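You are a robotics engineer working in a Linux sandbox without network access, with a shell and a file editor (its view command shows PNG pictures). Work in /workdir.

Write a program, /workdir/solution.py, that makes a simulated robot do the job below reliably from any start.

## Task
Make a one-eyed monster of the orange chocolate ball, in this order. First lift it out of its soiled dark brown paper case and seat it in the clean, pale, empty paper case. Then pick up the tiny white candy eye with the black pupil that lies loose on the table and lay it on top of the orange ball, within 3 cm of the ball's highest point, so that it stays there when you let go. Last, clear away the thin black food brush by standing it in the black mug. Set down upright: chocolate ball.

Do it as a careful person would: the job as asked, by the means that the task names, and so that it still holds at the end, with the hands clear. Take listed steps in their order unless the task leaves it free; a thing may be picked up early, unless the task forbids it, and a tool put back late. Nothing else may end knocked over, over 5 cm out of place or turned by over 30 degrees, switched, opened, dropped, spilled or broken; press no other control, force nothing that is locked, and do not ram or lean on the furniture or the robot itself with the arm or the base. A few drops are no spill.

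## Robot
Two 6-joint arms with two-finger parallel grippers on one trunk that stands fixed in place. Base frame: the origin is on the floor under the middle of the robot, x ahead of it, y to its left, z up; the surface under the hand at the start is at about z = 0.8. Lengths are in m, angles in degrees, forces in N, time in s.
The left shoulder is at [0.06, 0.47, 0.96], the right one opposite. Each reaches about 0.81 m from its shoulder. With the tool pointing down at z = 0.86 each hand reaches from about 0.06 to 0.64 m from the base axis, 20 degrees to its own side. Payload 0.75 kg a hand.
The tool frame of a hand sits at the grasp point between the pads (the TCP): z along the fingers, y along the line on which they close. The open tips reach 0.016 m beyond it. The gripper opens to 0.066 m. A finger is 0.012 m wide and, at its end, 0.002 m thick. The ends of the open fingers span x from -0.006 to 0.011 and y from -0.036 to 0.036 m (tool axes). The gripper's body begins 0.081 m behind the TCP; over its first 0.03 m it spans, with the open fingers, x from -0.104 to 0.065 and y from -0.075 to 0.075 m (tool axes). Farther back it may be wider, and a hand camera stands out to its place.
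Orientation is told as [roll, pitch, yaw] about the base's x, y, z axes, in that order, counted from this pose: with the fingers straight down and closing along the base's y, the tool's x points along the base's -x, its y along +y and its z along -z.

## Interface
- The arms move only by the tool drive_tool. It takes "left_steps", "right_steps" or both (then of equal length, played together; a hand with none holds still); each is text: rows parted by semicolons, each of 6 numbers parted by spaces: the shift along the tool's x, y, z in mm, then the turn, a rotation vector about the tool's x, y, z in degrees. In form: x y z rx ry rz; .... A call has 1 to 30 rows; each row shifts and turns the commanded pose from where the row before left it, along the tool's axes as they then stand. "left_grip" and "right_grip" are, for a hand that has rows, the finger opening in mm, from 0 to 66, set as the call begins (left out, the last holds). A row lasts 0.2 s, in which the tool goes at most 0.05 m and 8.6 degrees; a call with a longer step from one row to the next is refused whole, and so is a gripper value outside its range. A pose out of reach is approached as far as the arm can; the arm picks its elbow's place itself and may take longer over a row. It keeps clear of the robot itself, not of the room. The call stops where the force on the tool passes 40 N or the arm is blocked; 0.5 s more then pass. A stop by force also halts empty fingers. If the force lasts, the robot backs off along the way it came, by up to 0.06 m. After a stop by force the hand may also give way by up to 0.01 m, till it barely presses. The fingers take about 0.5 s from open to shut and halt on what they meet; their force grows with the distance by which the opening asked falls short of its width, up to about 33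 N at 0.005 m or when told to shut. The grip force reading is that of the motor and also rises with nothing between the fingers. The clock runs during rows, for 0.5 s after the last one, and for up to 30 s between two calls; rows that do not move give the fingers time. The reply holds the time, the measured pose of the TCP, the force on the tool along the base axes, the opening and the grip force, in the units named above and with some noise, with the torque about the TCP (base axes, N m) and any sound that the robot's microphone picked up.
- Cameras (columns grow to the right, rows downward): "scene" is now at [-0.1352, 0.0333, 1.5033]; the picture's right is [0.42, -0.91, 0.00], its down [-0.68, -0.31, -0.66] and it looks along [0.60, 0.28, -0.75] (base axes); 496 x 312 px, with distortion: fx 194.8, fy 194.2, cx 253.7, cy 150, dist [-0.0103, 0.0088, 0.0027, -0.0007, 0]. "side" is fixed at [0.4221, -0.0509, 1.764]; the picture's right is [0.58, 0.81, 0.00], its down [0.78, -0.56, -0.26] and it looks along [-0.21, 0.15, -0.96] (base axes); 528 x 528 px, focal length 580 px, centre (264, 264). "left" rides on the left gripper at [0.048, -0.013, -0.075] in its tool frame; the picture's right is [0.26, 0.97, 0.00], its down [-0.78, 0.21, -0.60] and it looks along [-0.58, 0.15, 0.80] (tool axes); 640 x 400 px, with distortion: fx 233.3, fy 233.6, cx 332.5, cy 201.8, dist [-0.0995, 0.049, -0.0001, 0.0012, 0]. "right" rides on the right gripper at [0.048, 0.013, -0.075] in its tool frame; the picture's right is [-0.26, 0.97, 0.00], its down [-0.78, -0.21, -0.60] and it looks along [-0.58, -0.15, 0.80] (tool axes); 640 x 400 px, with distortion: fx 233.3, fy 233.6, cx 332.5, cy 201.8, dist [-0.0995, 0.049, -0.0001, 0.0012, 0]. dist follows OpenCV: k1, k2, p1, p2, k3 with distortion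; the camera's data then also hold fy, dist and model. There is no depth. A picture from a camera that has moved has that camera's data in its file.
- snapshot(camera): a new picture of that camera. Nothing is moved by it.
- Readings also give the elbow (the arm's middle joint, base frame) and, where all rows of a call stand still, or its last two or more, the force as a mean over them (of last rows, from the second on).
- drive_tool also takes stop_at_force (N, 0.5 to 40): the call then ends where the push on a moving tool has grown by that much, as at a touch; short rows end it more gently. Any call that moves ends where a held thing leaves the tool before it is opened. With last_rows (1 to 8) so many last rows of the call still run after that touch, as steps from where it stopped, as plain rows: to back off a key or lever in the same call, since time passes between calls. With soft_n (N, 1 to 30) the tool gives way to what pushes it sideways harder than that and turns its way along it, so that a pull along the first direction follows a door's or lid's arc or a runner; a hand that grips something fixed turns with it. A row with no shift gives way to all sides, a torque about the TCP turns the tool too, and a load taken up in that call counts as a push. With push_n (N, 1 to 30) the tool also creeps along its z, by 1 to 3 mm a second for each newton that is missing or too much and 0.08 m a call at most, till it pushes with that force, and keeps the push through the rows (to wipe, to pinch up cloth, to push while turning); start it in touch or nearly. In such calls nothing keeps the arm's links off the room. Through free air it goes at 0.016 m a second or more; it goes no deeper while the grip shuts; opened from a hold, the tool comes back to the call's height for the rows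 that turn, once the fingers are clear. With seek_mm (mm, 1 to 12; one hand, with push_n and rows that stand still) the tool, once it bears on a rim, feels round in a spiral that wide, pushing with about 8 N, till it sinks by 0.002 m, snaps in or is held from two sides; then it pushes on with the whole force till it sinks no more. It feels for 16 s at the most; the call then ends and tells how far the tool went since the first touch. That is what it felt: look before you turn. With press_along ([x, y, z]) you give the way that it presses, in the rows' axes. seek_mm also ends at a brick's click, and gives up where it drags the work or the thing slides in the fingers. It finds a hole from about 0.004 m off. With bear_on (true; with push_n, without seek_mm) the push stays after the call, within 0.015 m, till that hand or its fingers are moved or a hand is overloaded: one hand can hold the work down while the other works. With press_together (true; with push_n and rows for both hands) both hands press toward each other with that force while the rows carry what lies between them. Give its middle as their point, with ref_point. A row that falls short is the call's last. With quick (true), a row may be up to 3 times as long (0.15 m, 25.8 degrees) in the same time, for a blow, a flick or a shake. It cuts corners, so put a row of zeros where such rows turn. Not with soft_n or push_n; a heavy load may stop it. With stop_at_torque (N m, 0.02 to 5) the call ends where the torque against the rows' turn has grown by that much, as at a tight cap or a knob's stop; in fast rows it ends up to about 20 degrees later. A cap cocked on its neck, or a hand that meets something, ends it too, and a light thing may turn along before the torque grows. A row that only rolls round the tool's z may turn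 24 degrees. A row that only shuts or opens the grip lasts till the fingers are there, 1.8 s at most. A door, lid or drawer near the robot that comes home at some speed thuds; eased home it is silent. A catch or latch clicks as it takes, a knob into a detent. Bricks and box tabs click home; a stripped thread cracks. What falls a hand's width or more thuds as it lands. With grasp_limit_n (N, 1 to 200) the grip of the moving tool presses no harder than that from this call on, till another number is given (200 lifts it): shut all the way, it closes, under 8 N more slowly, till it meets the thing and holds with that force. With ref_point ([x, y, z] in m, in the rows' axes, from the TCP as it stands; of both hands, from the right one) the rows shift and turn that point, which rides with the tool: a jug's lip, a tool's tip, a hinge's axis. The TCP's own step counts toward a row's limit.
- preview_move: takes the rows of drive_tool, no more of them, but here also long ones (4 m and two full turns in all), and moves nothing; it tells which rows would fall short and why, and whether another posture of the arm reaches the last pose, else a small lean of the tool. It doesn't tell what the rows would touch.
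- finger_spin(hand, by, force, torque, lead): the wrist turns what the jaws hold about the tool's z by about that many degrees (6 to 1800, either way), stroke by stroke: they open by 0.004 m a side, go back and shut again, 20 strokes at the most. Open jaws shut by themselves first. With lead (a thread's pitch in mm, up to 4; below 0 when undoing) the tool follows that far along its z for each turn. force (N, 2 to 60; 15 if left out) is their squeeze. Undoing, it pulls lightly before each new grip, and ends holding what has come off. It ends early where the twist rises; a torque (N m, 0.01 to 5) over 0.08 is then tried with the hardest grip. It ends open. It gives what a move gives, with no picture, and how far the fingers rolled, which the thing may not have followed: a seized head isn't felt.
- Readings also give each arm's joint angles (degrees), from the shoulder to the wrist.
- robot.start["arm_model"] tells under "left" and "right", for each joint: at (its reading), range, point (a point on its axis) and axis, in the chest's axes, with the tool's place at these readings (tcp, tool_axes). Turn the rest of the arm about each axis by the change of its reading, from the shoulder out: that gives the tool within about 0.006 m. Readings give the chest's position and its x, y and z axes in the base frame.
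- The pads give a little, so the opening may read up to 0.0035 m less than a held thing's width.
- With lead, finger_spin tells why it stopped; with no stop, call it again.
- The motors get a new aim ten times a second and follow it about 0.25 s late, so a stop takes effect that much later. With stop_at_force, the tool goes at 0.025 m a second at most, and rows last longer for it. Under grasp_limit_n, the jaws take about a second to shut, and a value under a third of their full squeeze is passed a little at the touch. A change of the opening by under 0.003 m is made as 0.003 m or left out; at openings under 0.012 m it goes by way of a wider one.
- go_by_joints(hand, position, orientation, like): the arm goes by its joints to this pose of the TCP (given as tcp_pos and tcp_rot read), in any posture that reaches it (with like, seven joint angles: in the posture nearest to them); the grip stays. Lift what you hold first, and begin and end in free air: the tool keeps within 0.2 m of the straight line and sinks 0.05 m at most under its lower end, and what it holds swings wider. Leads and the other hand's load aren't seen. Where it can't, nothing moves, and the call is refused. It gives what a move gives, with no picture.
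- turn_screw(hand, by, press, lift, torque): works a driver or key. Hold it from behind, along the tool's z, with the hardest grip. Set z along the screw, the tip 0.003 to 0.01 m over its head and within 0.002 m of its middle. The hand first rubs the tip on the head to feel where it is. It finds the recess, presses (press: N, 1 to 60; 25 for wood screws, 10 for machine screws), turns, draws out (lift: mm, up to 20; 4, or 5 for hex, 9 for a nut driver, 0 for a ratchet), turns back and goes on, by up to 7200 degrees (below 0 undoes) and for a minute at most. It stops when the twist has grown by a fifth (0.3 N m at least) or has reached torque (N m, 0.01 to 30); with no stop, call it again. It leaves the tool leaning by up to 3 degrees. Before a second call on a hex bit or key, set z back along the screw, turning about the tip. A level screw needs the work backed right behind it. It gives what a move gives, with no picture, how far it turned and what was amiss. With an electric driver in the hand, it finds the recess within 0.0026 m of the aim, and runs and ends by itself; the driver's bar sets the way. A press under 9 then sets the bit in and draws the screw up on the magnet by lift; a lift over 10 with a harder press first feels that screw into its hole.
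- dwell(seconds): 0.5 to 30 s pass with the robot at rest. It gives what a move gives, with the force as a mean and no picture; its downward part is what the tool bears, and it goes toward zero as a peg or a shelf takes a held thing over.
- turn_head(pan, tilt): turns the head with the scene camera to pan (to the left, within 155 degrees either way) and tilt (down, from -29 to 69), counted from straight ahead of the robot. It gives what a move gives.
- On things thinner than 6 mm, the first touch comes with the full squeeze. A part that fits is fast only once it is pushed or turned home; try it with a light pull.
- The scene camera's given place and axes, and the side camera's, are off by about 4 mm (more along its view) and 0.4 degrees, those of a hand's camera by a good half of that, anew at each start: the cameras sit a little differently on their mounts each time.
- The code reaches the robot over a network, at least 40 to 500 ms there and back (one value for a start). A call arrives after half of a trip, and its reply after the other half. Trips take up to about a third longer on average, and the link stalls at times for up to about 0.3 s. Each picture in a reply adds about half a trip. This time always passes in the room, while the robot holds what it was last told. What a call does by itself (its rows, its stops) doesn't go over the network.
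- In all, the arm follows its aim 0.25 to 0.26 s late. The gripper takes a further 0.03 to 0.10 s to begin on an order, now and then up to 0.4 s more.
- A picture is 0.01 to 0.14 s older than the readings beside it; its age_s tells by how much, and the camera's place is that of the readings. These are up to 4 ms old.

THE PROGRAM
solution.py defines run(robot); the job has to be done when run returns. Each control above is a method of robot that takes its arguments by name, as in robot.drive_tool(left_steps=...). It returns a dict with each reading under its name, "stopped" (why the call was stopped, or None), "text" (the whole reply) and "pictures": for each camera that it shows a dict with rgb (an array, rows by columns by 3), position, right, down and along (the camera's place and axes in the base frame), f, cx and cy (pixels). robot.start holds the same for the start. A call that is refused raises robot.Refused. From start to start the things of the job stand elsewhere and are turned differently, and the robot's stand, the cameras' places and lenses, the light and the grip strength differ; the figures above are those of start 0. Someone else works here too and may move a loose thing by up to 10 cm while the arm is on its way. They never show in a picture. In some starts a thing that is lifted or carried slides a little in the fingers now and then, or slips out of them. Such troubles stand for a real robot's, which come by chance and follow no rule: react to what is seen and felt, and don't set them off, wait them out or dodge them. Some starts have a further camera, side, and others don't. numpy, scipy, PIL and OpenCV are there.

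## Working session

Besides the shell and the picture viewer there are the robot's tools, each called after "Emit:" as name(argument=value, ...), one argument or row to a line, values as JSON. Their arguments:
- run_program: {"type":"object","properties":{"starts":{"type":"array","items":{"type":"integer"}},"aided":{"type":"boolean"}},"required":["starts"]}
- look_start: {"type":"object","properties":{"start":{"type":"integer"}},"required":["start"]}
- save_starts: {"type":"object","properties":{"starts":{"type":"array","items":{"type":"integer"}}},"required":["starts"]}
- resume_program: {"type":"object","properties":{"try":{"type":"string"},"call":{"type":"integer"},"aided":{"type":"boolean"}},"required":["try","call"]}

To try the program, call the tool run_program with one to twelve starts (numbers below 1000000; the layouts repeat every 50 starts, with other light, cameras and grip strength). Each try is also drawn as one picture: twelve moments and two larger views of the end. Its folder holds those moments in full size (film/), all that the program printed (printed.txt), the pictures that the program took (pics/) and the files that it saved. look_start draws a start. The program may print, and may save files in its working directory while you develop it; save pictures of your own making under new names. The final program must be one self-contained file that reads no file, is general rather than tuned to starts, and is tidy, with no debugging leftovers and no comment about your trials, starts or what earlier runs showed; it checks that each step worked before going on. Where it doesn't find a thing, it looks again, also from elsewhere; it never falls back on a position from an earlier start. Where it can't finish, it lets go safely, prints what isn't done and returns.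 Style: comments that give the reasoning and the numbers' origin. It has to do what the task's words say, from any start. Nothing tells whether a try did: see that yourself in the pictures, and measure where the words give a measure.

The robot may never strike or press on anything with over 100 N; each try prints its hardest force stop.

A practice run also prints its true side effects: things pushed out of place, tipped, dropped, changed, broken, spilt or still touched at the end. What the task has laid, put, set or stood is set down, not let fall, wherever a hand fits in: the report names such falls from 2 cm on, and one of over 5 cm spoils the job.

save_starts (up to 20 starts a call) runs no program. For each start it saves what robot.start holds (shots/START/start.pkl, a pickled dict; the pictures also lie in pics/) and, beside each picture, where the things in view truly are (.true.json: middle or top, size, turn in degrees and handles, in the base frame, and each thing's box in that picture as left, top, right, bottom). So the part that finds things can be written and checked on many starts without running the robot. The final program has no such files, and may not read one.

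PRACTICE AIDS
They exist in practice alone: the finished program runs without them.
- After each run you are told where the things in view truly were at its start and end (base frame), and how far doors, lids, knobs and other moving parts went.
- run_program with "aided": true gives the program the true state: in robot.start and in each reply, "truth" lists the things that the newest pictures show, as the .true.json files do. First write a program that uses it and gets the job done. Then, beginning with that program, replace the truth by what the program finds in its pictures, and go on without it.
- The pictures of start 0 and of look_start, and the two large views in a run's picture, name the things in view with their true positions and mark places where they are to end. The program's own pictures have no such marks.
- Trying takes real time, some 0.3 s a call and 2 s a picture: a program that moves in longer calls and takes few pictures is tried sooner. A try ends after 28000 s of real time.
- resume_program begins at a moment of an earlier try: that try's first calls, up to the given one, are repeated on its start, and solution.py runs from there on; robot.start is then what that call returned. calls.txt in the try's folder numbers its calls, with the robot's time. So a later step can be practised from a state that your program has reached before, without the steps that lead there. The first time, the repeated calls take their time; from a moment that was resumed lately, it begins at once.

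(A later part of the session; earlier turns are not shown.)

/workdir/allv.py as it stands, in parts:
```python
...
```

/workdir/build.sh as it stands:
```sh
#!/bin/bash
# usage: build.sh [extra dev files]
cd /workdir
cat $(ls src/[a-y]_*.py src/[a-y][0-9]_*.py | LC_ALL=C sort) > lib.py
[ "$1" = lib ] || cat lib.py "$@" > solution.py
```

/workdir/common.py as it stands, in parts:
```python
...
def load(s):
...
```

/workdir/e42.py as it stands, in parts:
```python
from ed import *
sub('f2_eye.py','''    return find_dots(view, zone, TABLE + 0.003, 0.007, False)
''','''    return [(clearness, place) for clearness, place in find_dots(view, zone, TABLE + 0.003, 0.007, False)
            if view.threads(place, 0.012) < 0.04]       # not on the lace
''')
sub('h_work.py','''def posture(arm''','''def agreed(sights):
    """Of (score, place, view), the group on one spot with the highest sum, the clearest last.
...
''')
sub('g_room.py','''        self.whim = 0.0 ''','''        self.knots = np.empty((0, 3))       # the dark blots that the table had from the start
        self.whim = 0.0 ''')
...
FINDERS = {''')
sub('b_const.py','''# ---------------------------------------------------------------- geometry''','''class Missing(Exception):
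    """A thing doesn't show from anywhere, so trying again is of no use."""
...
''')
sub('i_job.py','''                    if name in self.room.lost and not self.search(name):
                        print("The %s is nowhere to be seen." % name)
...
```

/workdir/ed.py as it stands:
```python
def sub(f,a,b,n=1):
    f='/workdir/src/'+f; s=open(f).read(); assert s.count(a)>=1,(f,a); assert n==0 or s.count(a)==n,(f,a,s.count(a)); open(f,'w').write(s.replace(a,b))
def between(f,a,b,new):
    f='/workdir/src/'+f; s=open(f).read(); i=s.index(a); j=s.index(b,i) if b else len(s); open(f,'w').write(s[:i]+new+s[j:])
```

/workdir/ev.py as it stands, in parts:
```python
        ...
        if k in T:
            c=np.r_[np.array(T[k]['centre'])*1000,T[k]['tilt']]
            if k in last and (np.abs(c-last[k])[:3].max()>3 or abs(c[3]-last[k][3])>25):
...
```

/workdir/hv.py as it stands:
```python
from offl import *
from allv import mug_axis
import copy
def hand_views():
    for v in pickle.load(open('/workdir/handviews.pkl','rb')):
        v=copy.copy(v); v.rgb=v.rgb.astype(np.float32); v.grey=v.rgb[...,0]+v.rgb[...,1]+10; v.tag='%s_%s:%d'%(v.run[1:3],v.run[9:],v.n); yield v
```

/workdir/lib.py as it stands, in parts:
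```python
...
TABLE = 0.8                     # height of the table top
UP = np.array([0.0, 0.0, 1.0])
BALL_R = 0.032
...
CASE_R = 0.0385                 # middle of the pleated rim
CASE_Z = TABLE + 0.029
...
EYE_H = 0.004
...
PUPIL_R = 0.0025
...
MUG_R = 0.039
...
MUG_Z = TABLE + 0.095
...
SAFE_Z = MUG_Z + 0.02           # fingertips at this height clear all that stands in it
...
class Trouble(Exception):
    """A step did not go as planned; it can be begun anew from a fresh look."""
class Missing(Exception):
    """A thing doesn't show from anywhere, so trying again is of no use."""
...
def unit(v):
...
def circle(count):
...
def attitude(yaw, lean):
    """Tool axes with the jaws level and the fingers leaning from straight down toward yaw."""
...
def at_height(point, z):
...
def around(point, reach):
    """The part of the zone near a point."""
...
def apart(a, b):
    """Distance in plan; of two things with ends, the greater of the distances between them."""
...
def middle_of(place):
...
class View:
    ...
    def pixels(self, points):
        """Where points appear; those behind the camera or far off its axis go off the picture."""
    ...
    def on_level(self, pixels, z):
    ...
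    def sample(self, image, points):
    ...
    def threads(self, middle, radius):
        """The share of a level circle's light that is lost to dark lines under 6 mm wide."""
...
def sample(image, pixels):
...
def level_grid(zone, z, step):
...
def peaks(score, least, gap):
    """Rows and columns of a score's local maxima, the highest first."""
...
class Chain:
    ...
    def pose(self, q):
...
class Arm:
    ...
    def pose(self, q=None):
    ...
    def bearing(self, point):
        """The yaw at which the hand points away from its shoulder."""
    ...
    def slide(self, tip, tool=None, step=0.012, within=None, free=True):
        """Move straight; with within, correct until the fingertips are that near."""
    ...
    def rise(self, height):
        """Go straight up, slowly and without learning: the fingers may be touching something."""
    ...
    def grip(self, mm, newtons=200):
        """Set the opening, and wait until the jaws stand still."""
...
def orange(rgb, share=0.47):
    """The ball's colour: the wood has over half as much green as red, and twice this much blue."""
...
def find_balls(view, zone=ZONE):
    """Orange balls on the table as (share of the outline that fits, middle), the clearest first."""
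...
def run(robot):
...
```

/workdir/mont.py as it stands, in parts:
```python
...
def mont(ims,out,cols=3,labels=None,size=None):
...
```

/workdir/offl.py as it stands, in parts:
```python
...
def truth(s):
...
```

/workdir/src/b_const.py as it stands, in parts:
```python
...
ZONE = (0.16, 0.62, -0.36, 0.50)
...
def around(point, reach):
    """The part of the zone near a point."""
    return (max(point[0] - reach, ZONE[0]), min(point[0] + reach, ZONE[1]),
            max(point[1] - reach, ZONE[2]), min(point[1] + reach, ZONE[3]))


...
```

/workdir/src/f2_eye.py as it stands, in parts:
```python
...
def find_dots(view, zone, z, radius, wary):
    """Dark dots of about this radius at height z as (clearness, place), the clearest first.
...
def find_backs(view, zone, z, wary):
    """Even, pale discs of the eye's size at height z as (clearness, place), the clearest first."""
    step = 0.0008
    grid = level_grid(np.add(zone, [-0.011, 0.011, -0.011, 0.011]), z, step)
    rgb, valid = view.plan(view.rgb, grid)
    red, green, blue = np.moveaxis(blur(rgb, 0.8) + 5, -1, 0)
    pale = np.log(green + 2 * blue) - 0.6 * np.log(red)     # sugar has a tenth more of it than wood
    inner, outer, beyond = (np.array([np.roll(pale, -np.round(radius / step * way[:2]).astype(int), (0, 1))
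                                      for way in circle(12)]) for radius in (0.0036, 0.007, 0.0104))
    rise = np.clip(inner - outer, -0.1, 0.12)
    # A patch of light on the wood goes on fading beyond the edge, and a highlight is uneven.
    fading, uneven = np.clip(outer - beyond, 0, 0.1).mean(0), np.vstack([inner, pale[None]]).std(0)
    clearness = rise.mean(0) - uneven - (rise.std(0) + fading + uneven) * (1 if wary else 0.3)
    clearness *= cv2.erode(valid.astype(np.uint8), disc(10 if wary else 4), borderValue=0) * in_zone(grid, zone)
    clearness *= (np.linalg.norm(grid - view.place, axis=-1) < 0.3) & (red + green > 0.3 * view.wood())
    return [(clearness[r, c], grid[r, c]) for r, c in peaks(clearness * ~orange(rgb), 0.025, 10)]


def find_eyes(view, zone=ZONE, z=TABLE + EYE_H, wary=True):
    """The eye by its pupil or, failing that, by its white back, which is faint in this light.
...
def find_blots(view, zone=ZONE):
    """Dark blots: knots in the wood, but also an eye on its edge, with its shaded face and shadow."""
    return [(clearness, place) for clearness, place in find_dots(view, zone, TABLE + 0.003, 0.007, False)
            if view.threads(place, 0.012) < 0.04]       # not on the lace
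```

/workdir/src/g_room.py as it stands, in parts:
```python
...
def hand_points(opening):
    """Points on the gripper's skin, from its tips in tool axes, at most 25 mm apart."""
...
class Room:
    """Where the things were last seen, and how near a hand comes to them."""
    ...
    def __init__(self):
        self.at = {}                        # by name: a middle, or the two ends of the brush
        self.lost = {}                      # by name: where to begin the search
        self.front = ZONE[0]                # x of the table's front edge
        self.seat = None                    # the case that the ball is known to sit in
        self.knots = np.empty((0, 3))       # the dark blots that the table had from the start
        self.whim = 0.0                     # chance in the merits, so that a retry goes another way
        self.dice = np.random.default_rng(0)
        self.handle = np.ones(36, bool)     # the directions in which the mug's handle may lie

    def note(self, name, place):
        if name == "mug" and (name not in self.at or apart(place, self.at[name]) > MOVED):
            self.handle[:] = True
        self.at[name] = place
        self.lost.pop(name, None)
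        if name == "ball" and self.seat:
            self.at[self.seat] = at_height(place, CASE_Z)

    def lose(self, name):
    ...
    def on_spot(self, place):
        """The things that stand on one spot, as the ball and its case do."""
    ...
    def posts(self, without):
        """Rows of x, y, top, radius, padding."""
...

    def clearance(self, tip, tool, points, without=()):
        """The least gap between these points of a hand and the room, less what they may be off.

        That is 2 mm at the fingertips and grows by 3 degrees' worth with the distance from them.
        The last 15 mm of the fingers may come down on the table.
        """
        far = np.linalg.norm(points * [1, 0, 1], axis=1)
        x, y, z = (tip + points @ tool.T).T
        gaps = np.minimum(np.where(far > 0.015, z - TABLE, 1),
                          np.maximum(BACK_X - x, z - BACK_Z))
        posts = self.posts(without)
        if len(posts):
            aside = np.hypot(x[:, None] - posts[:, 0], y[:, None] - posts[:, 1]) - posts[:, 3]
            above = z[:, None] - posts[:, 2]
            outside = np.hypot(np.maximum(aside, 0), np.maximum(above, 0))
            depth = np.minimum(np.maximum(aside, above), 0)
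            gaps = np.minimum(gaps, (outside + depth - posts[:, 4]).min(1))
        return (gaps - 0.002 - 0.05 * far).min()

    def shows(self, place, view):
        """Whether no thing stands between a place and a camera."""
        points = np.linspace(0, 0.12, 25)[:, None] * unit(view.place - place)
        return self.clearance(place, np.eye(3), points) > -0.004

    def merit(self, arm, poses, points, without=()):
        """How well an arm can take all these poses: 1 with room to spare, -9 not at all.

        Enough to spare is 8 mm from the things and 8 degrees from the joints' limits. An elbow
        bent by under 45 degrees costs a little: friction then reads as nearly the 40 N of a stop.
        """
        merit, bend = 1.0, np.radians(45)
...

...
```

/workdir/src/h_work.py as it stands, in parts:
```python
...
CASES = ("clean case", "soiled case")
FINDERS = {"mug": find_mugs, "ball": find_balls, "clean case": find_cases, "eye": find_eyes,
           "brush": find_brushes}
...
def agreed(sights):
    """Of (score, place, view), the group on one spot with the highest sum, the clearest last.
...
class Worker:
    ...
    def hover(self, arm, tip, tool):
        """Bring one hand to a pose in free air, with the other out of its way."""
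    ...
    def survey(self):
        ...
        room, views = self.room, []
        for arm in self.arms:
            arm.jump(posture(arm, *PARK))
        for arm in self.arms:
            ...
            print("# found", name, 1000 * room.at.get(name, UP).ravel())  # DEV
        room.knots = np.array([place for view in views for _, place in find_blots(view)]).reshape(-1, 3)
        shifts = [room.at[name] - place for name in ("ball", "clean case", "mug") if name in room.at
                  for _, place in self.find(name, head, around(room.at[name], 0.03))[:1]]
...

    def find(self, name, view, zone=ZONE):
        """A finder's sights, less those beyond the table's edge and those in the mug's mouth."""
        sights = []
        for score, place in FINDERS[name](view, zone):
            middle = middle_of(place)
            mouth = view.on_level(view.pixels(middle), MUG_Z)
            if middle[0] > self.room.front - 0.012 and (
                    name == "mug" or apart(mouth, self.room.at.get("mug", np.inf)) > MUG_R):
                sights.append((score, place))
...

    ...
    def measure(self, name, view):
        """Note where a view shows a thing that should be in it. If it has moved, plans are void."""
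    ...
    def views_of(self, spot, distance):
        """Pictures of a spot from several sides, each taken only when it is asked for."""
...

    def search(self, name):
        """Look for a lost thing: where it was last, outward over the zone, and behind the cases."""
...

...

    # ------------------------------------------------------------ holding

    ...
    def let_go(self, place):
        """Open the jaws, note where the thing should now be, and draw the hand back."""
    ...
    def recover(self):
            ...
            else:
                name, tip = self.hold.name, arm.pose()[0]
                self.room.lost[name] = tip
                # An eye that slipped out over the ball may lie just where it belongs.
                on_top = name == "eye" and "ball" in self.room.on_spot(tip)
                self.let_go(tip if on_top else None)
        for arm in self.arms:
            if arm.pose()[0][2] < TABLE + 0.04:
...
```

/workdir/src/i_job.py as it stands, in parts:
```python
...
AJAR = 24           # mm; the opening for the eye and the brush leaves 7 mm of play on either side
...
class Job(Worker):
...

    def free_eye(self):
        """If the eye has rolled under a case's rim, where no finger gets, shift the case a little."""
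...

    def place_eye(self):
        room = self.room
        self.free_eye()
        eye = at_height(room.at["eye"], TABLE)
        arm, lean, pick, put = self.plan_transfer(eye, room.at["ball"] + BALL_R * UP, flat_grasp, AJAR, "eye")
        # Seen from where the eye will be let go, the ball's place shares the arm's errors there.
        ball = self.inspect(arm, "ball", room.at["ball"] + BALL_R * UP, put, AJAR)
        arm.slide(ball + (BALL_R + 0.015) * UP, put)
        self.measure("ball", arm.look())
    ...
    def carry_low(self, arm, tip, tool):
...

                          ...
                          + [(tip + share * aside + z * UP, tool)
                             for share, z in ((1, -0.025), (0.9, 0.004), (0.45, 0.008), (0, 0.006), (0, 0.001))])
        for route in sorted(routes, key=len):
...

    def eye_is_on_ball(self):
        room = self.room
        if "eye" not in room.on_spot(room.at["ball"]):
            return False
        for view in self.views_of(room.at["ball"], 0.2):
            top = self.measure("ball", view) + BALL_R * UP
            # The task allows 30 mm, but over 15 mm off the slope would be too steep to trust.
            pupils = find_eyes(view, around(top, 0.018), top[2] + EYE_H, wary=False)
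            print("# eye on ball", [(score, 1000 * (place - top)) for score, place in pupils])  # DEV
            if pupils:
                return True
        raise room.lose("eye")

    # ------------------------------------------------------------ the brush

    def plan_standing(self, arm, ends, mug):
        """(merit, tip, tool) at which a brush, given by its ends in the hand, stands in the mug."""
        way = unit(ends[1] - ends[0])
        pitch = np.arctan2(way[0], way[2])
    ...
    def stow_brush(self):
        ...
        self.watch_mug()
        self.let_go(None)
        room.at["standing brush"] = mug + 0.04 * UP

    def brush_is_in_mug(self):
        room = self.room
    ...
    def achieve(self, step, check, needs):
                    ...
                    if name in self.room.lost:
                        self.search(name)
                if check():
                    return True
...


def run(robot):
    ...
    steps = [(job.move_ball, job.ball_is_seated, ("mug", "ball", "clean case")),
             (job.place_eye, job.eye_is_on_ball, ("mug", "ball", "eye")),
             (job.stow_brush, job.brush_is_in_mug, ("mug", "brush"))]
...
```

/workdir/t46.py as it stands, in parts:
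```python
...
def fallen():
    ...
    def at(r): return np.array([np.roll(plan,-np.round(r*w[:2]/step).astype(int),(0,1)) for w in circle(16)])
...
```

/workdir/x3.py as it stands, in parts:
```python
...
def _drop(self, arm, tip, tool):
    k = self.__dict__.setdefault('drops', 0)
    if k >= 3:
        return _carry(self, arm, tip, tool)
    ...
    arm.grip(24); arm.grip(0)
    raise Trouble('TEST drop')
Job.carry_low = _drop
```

View /workdir/pics/a.png

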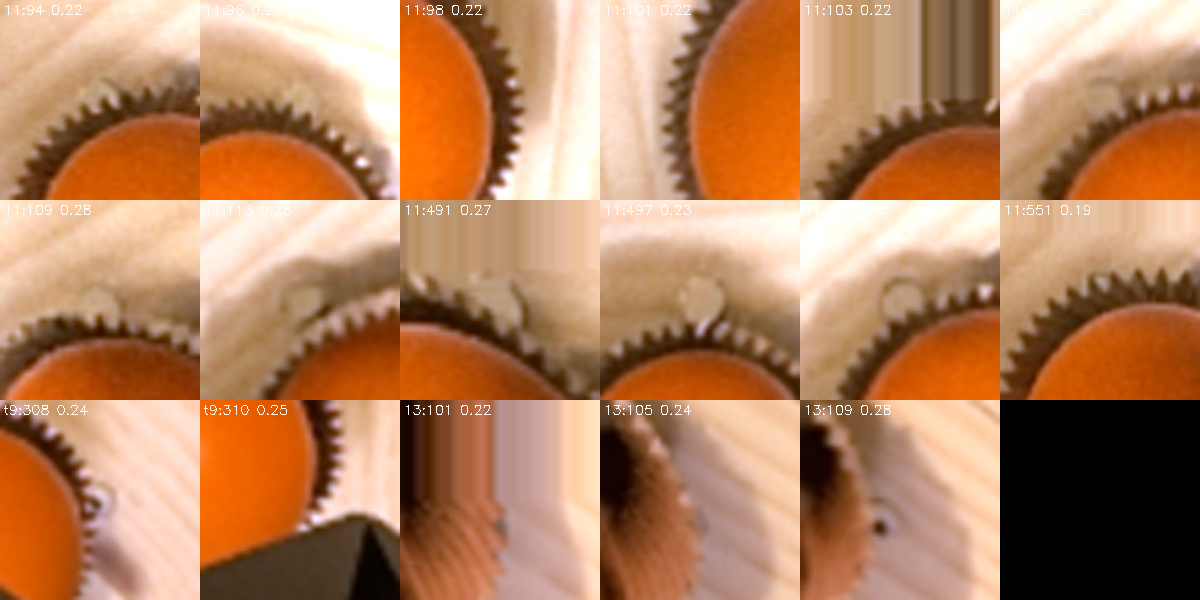

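```bash
cd /workdir; cat > e43.py <<'E'
from ed import *
sub('g_room.py','def clearance(self, tip, tool, points, without=()):','def clearance(self, tip, tool, points, without=(), taper=0.0):')
sub('g_room.py','''            aside = np.hypot(x[:, None] - posts[:, 0], y[:, None] - posts[:, 1]) - posts[:, 3]
            above = z[:, None] - posts[:, 2]
''','''            above = z[:, None] - posts[:, 2]
            aside = (np.hypot(x[:, None] - posts[:, 0], y[:, None] - posts[:, 1]) - posts[:, 3]
                     - taper * np.minimum(above, 0))
''')
sub('g_room.py','''        points = np.linspace(0, 0.12, 25)[:, None] * unit(view.place - place)
        return self.clearance(place, np.eye(3), points) > -0.004
''','''        ray = place + np.linspace(0, 0.12, 25)[:, None] * unit(view.place - place)
        # The cases narrow by 10 mm from rim to foot.
        return all(self.clearance(point, np.eye(3), np.zeros((1, 3)), ["eye"], 0.36) > -0.003 for point in ray)
''')
sub('f2_eye.py','[(clearness[r, c], grid[r, c]) for r, c in peaks(clearness * ~orange(rgb), 0.025, 10)]','[(6 * clearness[r, c], grid[r, c]) for r, c in peaks(clearness * ~orange(rgb), 0.025, 10)]')
E
python e43.py; cat > t54.py <<'E'
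from t46 import *
import itertools
def fallen2():
    for v in pickle.load(open('fallen2.pkl','rb')):
        v.rgb=v.rgb.astype(np.float32); v.grey=v.rgb[...,0]+v.rgb[...,1]+10; v.tag='%s_%s:%d'%(v.run[1:3],v.run[9:],v.n); yield v
def room_of(v):
    r=Room(); T=v.truth; c=lambda n:np.array(T[n]['centre'])
    b=c('chocolate bomb'); r.at={'ball':b,'clean case':at_height(b,CASE_Z),'soiled case':at_height(c('soiled paper case'),CASE_Z)}; return r
if __name__=='__main__':
  F={(k,w):[] for k in 'db' for w in (0,1)}; T=[]
  for v in itertools.chain(fallen2(),fallen()):
    r=room_of(v); row={}
    for k,w in F:
        best=0
        for case in ('clean case','soiled case'):
            z=around(r.at[case],0.06)
            for s,p in (find_dots(v,z,TABLE+EYE_H,PUPIL_R,w) if k=='d' else find_backs(v,z,TABLE+EYE_H,w)):
                if apart(p,r.at[case])>0.06: continue
                if apart(p,v.eye)<0.007: row[k,w]=(round(float(s),2),bool(r.shows(p,v)))
                elif r.shows(p,v): best=max(best,s)
        F[k,w].append(best)
    if row: print(v.tag,int(v.tilt),row)
  for k,a in F.items(): print(k,len(a),np.sort(a)[::-1][[0,1,2,4,8,16,32,64]].round(2))
E
timeout 570 python t54.py
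```

```text
19_11:113 180 {('d', 0): (0.22, False), ('b', 0): (0.25, True)}
19_11:143 180 {('d', 0): (0.15, True)}Traceback (most recent call last):
  File "/workdir/t54.py", line 17, in <module>
    for s,p in (find_dots(v,z,TABLE+EYE_H,PUPIL_R,w) if k=='d' else find_backs(v,z,TABLE+EYE_H,w)):
                ~~~~~~~~~^^^^^^^^^^^^^^^^^^^^^^^^^^^
  File "/workdir/lib.py", line 763, in find_dots
    plan, valid = view.plan(view.grey, grid)
                  ~~~~~~~~~^^^^^^^^^^^^^^^^^
  File "/workdir/lib.py", line 175, in plan
    return (cv2.remap(image, pixels, None, cv2.INTER_LINEAR, borderMode=cv2.BORDER_REPLICATE),
            ~~~~~~~~~^^^^^^^^^^^^^^^^^^^^^^^^^^^^^^^^^^^^^^^^^^^^^^^^^^^^^^^^^^^^^^^^^^^^^^^^
cv2.error: OpenCV(4.12.0) /io/opencv/modules/imgproc/src/imgwarp.cpp:1703: error: (-215:Assertion failed) !_map1.empty() in function 'remap'
```

```bash
cd /workdir; python - <<'E'
from ed import *
sub('b_const.py','''    return (max(point[0] - reach, ZONE[0]), min(point[0] + reach, ZONE[1]),
            max(point[1] - reach, ZONE[2]), min(point[1] + reach, ZONE[3]))
''','''    x, y = np.clip(point[:2], ZONE[::2], ZONE[1::2])
    return (max(x - reach, ZONE[0]), min(x + reach, ZONE[1]), max(y - reach, ZONE[2]), min(y + reach, ZONE[3]))
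''')
E
sed -i 's/    r=room_of(v); row={}/    r=room_of(v); row={}\n    if r.at["ball"][0]>0.6 or r.at["soiled case"][0]>0.6: continue/' t54.py; timeout 570 python t54.py | sed "s/[(',)]//g; s/True/+/g; s/False/-/g" | tr '\n' ';'
```

```text
19_11:113 180 {d 0: 0.22 - b 0: 0.25 +};19_11:143 180 {d 0: 0.15 +};19_11:497 180 {b 0: 0.38 +};19_9:308 0 {d 0: 0.15 -};19_9:348 0 {d 0: 0.23 -};19_9:356 0 {d 0: 0.34 -};19_9:360 0 {d 0: 0.2 -};19_9:495 0 {d 0: 0.45 - d 1: 0.18 -};19_9:167 103 {d 0: 0.16 +};16_13:101 0 {d 0: 0.15 -};16_15:113 180 {b 0: 0.36 +};16_15:117 180 {b 0: 0.28 +};d 0 358 [0.47 0.38 0.31 0.31 0.26 0.23 0.15 0.  ];d 1 358 [0.32 0.16 0.15 0.   0.   0.   0.   0.  ];b 0 358 [0.37 0.33 0.31 0.27 0.21 0.2  0.18 0.  ];b 1 358 [0 0 0 0 0 0 0 0];
```

```bash
cd /workdir; python lg.py 019_start2 183 196 | cut -c1-190; grep -h "low route" runs/019_start2/out.txt; grep -h "grip eye" runs/01[5-9]*/out.txt | awk '{printf "%s/%s ", $5*1000, $6}'; python pw.py 3 500 019_start2:177,192,119
```

```text
183 291.5 r 2 [458.7   6.9 820.4] F [-11.  -12.    2.8] o 23.5 0.0    
185 293.1 r 5 [459.1   7.7 827.1] F [-1.8 -2.3 -8.4] o 23.5 0.0    
186 294.5 r 4 [453.9   2.5 827.7] F [15.1 17.3 -7.1] o 23.5 0.1    
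187 296.1 r 4 [452.8   1.9 823.6] F [0.8 1.5 5.5] o 23.5 0.1    
188 297.3 r 3 [452.5   1.8 822.2] F [2.7 4.8 5.5] o 23.5 0.1    
189 298.4 r 3 [452.6   1.7 820.1] F [-2.5 -1.6  5.7] o 23.5 0.1    
190 299.6 r 3 [452.6   1.7 820.1] F [-3.9 -4.3  7.6] o 23.5 0.1    
191 300.6 r 2 [452.7   1.7 820.1] F [-5.9 -5.7  8.1] o 23.5 0.0    
193 302.9 r 4 [452.6   2.3 820.3] F [-3.9 -5.5  7.1] o 9.3 12.8 0   candy eye[ 449   16  803 -129  171] 
194 303.9 r 2 [452.7   2.3 820.3] F [-4.4 -4.4  6.3] o 9.3 12.8    
195 306.5 r 11 [473.9  53.6 886.4] F [21.5 24.5  3.7] o 0.0 14.2  stopped in row 10 (right hand): the held thing left the tool  chocolate[472  67 833 -70   1] candy eye[188  30 477 -69  37] 
196 307.6 r 3 [473.7  53.5 886.4] F [20.2 22.8  2.8] o 0.0 15.1    candy eye[ 144   28   98 -123  175] 
194 # low route 7
9.7/6.7 9/15.4 8.9/15.6 9.2/14.1 9.7/7.6 8.8/12.8 9.2/11.0 9.2/11.9 9.6/6.7 9.2/11.9 8.7/18.3 9/15.6 9.2/14.9 9.1/6.8 9.9/5.5 9/9.0 9.6/9.2 9.5/6.3 9.3/10.8 9.4/13.1 9.5/7.5 9.2/7.2 9.5/10.4 9.4/6.8 9.5/5.3 9.2/17.4 9/12.8 8.9/12.1 9.3/8.5 9.5/12.3 9.6/9.4 9.3/12.8 9.4/13.5 9/14.1 9.4/10.1 9/8.6 9.2/14.1 9.6/11.6 9.2/12.6 
```

View /workdir/pics/a.png

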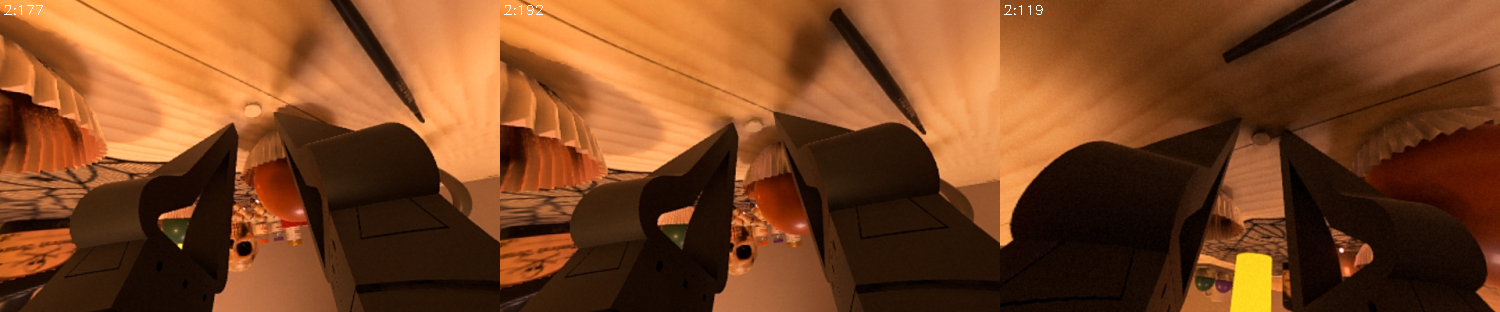

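```bash
cd /workdir; cat > t55.py <<'E'
from offl import *
start,log=pickle.load(open('runs/019_start2/log.pkl','rb'))
for n in (188,193,194,195,196,197):
    r=log[n-1][2]; print(n,[(t['name'][:5],np.round(np.array(t['centre'])*1000,1).tolist(),round(t['tilt'],1)) for t in r['truth'] if t['name'] in('chocolate bomb','candy eye','paper case')])
print(log[194][2]['text'][:300]); 
for row in log[194][1]['right_steps'].split(';'): print(np.array(row.split(),float).round(1))
E
python t55.py
```

```text
188 []
193 [('choco', [472.0, 68.0, 833.0], 0), ('paper', [471.0, 64.0, 814.0], 0), ('candy', [449.0, 16.0, 803.0], 171)]
194 [('choco', [472.0, 68.0, 833.0], 0), ('paper', [471.0, 64.0, 814.0], 0), ('candy', [449.0, 16.0, 803.0], 171)]
195 [('choco', [472.0, 67.0, 833.0], 1), ('paper', [471.0, 64.0, 814.0], 0), ('candy', [188.0, 30.0, 477.0], 37)]
196 [('choco', [472.0, 67.0, 833.0], 1), ('paper', [471.0, 64.0, 814.0], 0), ('candy', [144.0, 28.0, 98.0], 175)]
197 [('choco', [472.0, 68.0, 833.0], 0), ('paper', [471.0, 64.0, 814.0], 0), ('candy', [144.0, 28.0, 98.0], 175)]
t: 306.5
left_tcp_pos: [0.2993, 0.4495, 1.0627]
left_tcp_rot: [-0.4, 0.9, -1.2]
left_contact_force: [-0.9, -0.1, 1.0]
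left_wrist_torque: [0.02, 0.01, 0.0]
left_opening: 0.024
left_finger_force: 0.0
left_joint angles: [4.5, -21.9, 0.0, 111.5, 0.5, 91.3, 3.3]
left_elbow: [0.004, 0.4738, 1.2608]
right_
[-23.3   1.7 -24.3  -0.1  -3.   -0.1]
[ -5.9   0.9 -10.5  -0.1  -0.   -0.1]
[ 7.3  1.4 -0.5 -2.9  0.6 -5.1]
[ 5.9  2.1 -1.  -2.9 -0.  -5. ]
[-22.6   1.1 -29.5   0.1  -0.9  -0.1]
[-20.7   4.7 -21.9  -0.4  -0.   -0.4]
[-10.5  -0.9  32.4  -0.7   2.3   0.1]
[-23.7  -0.7  15.8  -0.3  -0.   -0.4]
[ 7.8 -0.6  8.6  0.   0.6  0.3]
[0. 0. 0. 0. 0. 0.]
[0. 0. 0. 0. 0. 0.]
```

```bash
cd /workdir; cat > e44.py <<'E'
from ed import *
sub('g_room.py',', without=(), taper=0.0):',', without=()):')
sub('g_room.py','''            above = z[:, None] - posts[:, 2]
            aside = (np.hypot(x[:, None] - posts[:, 0], y[:, None] - posts[:, 1]) - posts[:, 3]
                     - taper * np.minimum(above, 0))
''','''            aside = np.hypot(x[:, None] - posts[:, 0], y[:, None] - posts[:, 1]) - posts[:, 3]
            above = z[:, None] - posts[:, 2]
''')
between('g_room.py','    def shows(self','    def merit(self','''    def covers(self, place, view, names):
        """Whether a camera has a place in line with the ball or with the mouth of a case or the mug."""
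        return any(apart(view.on_level(view.pixels(place), spot[2]), spot) < MUG_R
                   for name, spot in self.at.items() if name in names)

''')
between('h_work.py','    def find(self','    def note(self','''    def find(self, name, view, zone=ZONE):
        """A finder's sights, less those beyond the table's edge and those on other things."""
        others = {"mug": (), "eye": ("mug", "ball") + CASES}.get(name, ("mug",))
        return [(score, place) for score, place in FINDERS[name](view, zone)
                if middle_of(place)[0] > self.room.front - 0.012
                and not self.room.covers(middle_of(place), view, others)]

''')
sub('h_work.py','''        room.knots = np.array([place for view in views for _, place in find_blots(view)]).reshape(-1, 3)
''','''        room.knots = [place for view in views for _, place in find_blots(view)]
''')
sub('g_room.py','self.knots = np.empty((0, 3))       #','self.knots = []                     #')
sub('f2_eye.py','''    return [(clearness, place) for clearness, place in find_dots(view, zone, TABLE + 0.003, 0.007, False)
            if view.threads(place, 0.012) < 0.04]       # not on the lace
''','''    return find_dots(view, zone, TABLE + 0.003, 0.007, False)
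''')
between('h_work.py','    def search(self','    # ------------------------------------------------------------ holding','''    def scan(self, hint):
        """Pictures of a place, and then outward from it over all of the zone."""
        yield from self.views_of(hint, 0.22)
        # The free band covers 0.12 by 0.3 m of the table; each place comes into several pictures.
        spots = level_grid(np.add(ZONE, [0.04, 0, 0.06, 0]), hint[2], 0.08)[:, ::2].reshape(-1, 3)
        yield from filter(None, map(self.view_of, sorted(spots, key=lambda spot: apart(spot, hint))))

    def search(self, name):
        for view in self.scan(at_height(self.room.lost[name], MUG_Z if name == "mug" else TABLE)):
            for score, place in self.find(name, view):
                print("# search", name, score, 1000 * place.ravel())  # DEV
                return self.note(name, place, view)
        raise Missing("the %s is nowhere to be seen" % name)

''')
sub('h_work.py','''                name, tip = self.hold.name, arm.pose()[0]
                self.room.lost[name] = tip
''','''                name, tip = self.hold.name, arm.pose()[0]
                # The hand has gone on by some 50 mm since the thing fell.
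                back = self.hold.tip - tip
                self.room.lost[name] = tip + back * 0.05 / max(np.linalg.norm(back), 0.05)
''')
sub('h_work.py','''                self.let_go(tip if on_top else None)
''','''                self.let_go(None)
                if on_top:
                    self.room.at[name] = tip
''')
between('i_job.py','    def free_eye(self','    def place_eye','''    def search_eye(self):
        """Find the eye wherever it has rolled to, and however it lies."""
        room, blots = self.room, []
        hint = at_height(room.lost["eye"], TABLE)
        cases = sorted(CASES, key=lambda case: apart(room.at[case], hint))
        for view in itertools.chain(self.scan(hint), *(self.look_under(case, hint) for case in cases)):
            for score, place in self.find("eye", view)[:1]:
                print("# search eye", [score, 1000 * place])  # DEV
                # A faint sight may be a speck, unless it shows in the same place from elsewhere.
                if score > 0.3 or any(self.find("eye", other, around(place, 0.007))
                                      for other in self.views_of(place, 0.18)):
                    return room.note("eye", place)
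            blots += [(score, place, view) for score, place in find_blots(view, around(hint, 0.16))
                      if all(apart(place, knot) > 0.008 for knot in room.knots)
                      and view.threads(place, 0.012) < 0.03 and place[0] > room.front
                      and not room.covers(place, view, ("mug", "ball") + CASES)]
            print("# blots", [(score, 1000 * place[:2]) for score, place, v in blots if v is view])  # DEV
            if len(agreed(blots)) >= 3:
                self.topple_eye(np.mean([place for _, place, _ in agreed(blots)], 0))
                blots = []
        raise Missing("the eye is nowhere to be seen")

    def nudge(self, stroke, mm, without):
        """Draw the fingertips slowly along the table; False if no hand has room for it.

        stroke gives, for a hand's tool axes, where they begin and end.
        """
        room, options = self.room, []
        for arm, turn in itertools.product(self.arms, range(-60, 61, 15)):
            tool = attitude(arm.bearing(stroke(np.eye(3))[0]) + np.radians(turn), np.radians(10))
            poses = [(at_height(place, z), tool) for place in stroke(tool) for z in (place[2], SAFE_Z)]
            merit = room.merit(arm, poses, hand_points(mm / 1000), without)
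            options.append((merit + 0.3 * room.dice.random(), arm, tool))
        merit, arm, tool = best(options)
        if merit < -5:
            return False
        first, last = stroke(tool)
        self.hover(arm, at_height(first, SAFE_Z), tool)
        arm.grip(mm, 8)
        arm.slide(first + 0.012 * UP, tool, within=0.002)
        arm.slide(first, tool, step=0.004, within=0.0015)
        arm.slide(last, tool, step=0.004, free=False)
        arm.slide(last + 0.005 * unit(first - last) + 0.01 * UP, tool, step=0.004, free=False)
        arm.rise(0.045)
        return True

    def topple_eye(self, blot):
        """Take a new blot for the eye on its edge, and push it over with a pad, 7 mm up.

        Along its plane it only rolls, so the next try, from another side, may have to do it.
        """
        room = self.room
        room.knots.append(blot)     # if it doesn't move, it is something else
        first, away = at_height(blot, TABLE + 0.007), blot - room.at["ball"]
        if self.nudge(lambda tool: (first, first + np.copysign(0.024, tool[:, 1] @ away) * tool[:, 1]), AJAR, ()):
            room.lost["eye"] = blot
            raise Trouble("the eye may have stood on its edge")

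    def shift_case(self, name, place, length):
        """Push a case by this length, 25 mm at most, away from a place."""
        room, case = self.room, self.room.at[name]
        out, moved = unit(at_height(place - case, 0)), room.on_spot(case)
        # The tips pass over the eye; where they meet the rim, the shut fingers are 15 mm thick.
        touch = at_height(case, TABLE + 0.016) + (CASE_R + 0.0075) * out
        if self.nudge(lambda _: (touch + 0.012 * out, touch - length * out), 0, moved + ["eye"]):
            room.at.update({name: room.at[name] - length * out for name in moved})

    def look_under(self, name, hint):
        """Pictures of what a case's rim has hidden on the side toward hint."""
        case = self.room.at[name]
        self.shift_case(name, hint, 0.025)
        yield from self.views_of(at_height(case, TABLE) + 0.035 * unit(at_height(hint - case, 0)), 0.18)

''')
sub('i_job.py','''        self.free_eye()
        eye = at_height(room.at["eye"], TABLE)
''','''        eye = at_height(room.at["eye"], TABLE)
        for name in CASES:      # 60 mm from a case's axis the open fingers have room from most sides
            if apart(room.at[name], eye) < 0.05:
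                self.shift_case(name, eye, min(0.062 - apart(room.at[name], eye), 0.025))
''')
sub('i_job.py','''                        self.search(name)
''','''                        self.search_eye() if name == "eye" else self.search(name)
''')
sub('i_job.py','''((1, -0.025), (0.9, 0.004), (0.45, 0.008), (0, 0.006), (0, 0.001))''','''((1, -0.025), (0.95, 0.007), (0.5, 0.013), (0, 0.009), (0, 0.002))''')
# eye slipped over the ball: look on top first, else search from the hint
between('h_work.py','''                # An eye that slipped out over''','''        for arm in self.arms:
            if arm.pose()[0][2] < TABLE + 0.04''','''                self.let_go(None)
''')
between('i_job.py','    def eye_is_on_ball(self','    # ------------------------------------------------------------ the brush','''    def eye_is_on_ball(self):
        """Look at the ball's top if the eye was put there, or slipped out near it."""
        room = self.room
        if apart(room.lost.get("eye", room.at.get("eye")), room.at["ball"]) > (0.07 if "eye" in room.lost else 0.015):
            return False
        for view in itertools.islice(self.views_of(room.at["ball"], 0.2), 2):
            top = self.measure("ball", view) + BALL_R * UP
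            # The task allows 30 mm, but over 15 mm off the slope would be too steep to trust.
            eyes = find_eyes(view, around(top, 0.018), top[2] + EYE_H, wary=False)
            print("# eye on ball", [(score, 1000 * (place - top)) for score, place in eyes])  # DEV
            if eyes:
                room.note("eye", eyes[0][1])
                return True
        if "eye" in room.at:
            room.lose("eye")
        return False

''')
sub('i_job.py','''                        self.search_eye() if name == "eye" else self.search(name)
''','''                        self.search(name)
''')
sub('i_job.py','''    def place_eye(self):
        room = self.room
''','''    def place_eye(self):
        room = self.room
        if "eye" in room.lost:
            self.search_eye()
''')
sub('i_job.py','("mug", "ball", "eye")','("mug", "ball")')
E
python e44.py && sed -i 's/    self.hover(arm, tip + rng.*/    self.hover(arm, tip + rng.uniform(0.02, 0.06) * way + 0.004 * UP, tool)/; s/if k >= 3/if k >= 4/' x3.py && sed -i "s/^    raise Trouble('TEST drop')/    raise Trouble('TEST drop')/" x3.py && ./build.sh src/z_dev.py x3.py && python -c "import solution" && echo ok; sed -i "s/            c=np.r_\[np.array(T\[k\]/            if T[k]['centre'][0]>0.7: continue\n&/" ev.py; sed -i 's/for t in r.get(.truth.,\[\]): T\[t\[.name.\]\]=t/T.update({t["name"]:t for t in r.get("truth",[]) if t["centre"][0]<0.7})/' ev.py sm.py t43.py; grep -c "0.7}" ev.py sm.py
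```

```text
ok
ev.py:1
sm.py:1
```

```bash
cd /workdir; cat > t56.py <<'E'
from t54 import *
from hv import hand_views
F=[];T=[]
for v in itertools.chain(fallen2(),fallen(),hand_views()):
    if 'chocolate bomb' not in v.truth or 'candy eye' not in v.truth: continue
    b=np.array(v.truth['chocolate bomb']['centre'])
    if b[0]>0.6 or b[2]>0.84 or not 0.15<np.linalg.norm(b-v.place)<0.25 or not v.shows((b+BALL_R*UP)[None])[0]: continue
    bs=find_balls(v,around(b,0.02))
    if not bs: continue
    top=bs[0][1]+BALL_R*UP; on=v.truth['candy eye']['centre'][2]>0.86 and apart(np.array(v.truth['candy eye']['centre']),b)<0.02
    z=around(top,0.018); m=lambda l:max([s for s,p in l]+[0])
    (T if on else F).append((m(find_dots(v,z,top[2]+EYE_H,PUPIL_R,False)),m(find_backs(v,z,top[2]+EYE_H,False)),m(find_backs(v,z,top[2]+EYE_H,True))))
print(len(F),np.sort(np.array(F),0)[::-1][:6].T.round(2)); print(np.array(T).T.round(2))
E
timeout 570 python t56.py; ./build.sh src/z_dev.py x3.py
```

```text
106 [[0.34 0.33 0.31 0.29 0.28 0.27]
 [0.25 0.25 0.24 0.23 0.23 0.22]
 [0.   0.   0.   0.   0.   0.  ]]
[[0.51 0.35 0.39 0.59 0.43 0.61 0.49 0.57 0.48 0.54 0.55 0.62 0.62 0.35 0.59]
 [0.   0.   0.   0.   0.   0.   0.   0.   0.   0.   0.   0.   0.   0.15 0.  ]
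 [0.   0.   0.   0.   0.   0.   0.   0.   0.   0.   0.   0.   0.   0.   0.  ]]
```

```bash
cd /workdir; cat >> src/f2_eye.py <<'E'
def eye_on_ball(view, ball):
    """(clearness, place) of the likeliest eye within 15 mm of a ball's top, where it can stay.

    Whichever way up it lies, there is a ring of white, and orange round that. A highlight is smaller.
    """
    offsets = level_grid((-0.015, 0.0151, -0.015, 0.0151), 0, 0.001).reshape(-1, 3)
    offsets = offsets[np.linalg.norm(offsets, axis=1) < 0.015]
    places = ball + offsets + UP * np.sqrt((BALL_R + EYE_H) ** 2 - (offsets ** 2).sum(1, keepdims=True))
    white, skin = (view.sample(view.rgb, places[:, None] + radius * circle(16)) for radius in (0.0038, 0.009))
    clearness = (~orange(white) & (white[..., 0] > 70)).mean(1) + orange(skin).mean(1) - 1
    return best(zip(clearness, places))


E
cat > t56.py <<'E'
from t54 import *
from hv import hand_views
F=[];T=[];ims=[];lab=[]
for v in itertools.chain(fallen2(),fallen(),hand_views()):
    if 'chocolate bomb' not in v.truth or 'candy eye' not in v.truth: continue
    b=np.array(v.truth['chocolate bomb']['centre'])
    if b[0]>0.6 or b[2]>0.84 or not 0.15<np.linalg.norm(b-v.place)<0.25 or not v.shows((b+BALL_R*UP)[None])[0]: continue
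    bs=find_balls(v,around(b,0.02))
    if not bs: continue
    top=bs[0][1]+BALL_R*UP; on=v.truth['candy eye']['centre'][2]>0.86 and apart(np.array(v.truth['candy eye']['centre']),b)<0.02
    s,p=eye_on_ball(v,bs[0][1]); c=v.pixels(top); r=v.f*0.04/np.linalg.norm(top-v.place)
    (T if on else F).append((s,cv2.getRectSubPix(v.rgb,(int(2*r),int(2*r)),tuple(map(float,c))).astype(np.uint8)))
F.sort(key=lambda f:-f[0]); T.sort(key=lambda f:f[0]); print(np.array([f[0] for f in F[:12]]),np.array([f[0] for f in T]))
mont([f[1] for f in F[:6]+T[:6]],'pics/a.png',6,labels=['%.2f'%f[0] for f in F[:6]+T[:6]],size=(170,170))
E
timeout 570 python t56.py
```

```text
[1.   1.   1.   1.   0.94 0.94 0.88 0.88 0.81 0.81 0.81 0.81] [0.5  0.69 0.75 1.   1.   1.   1.   1.   1.   1.   1.   1.   1.   1.   1.  ]
```

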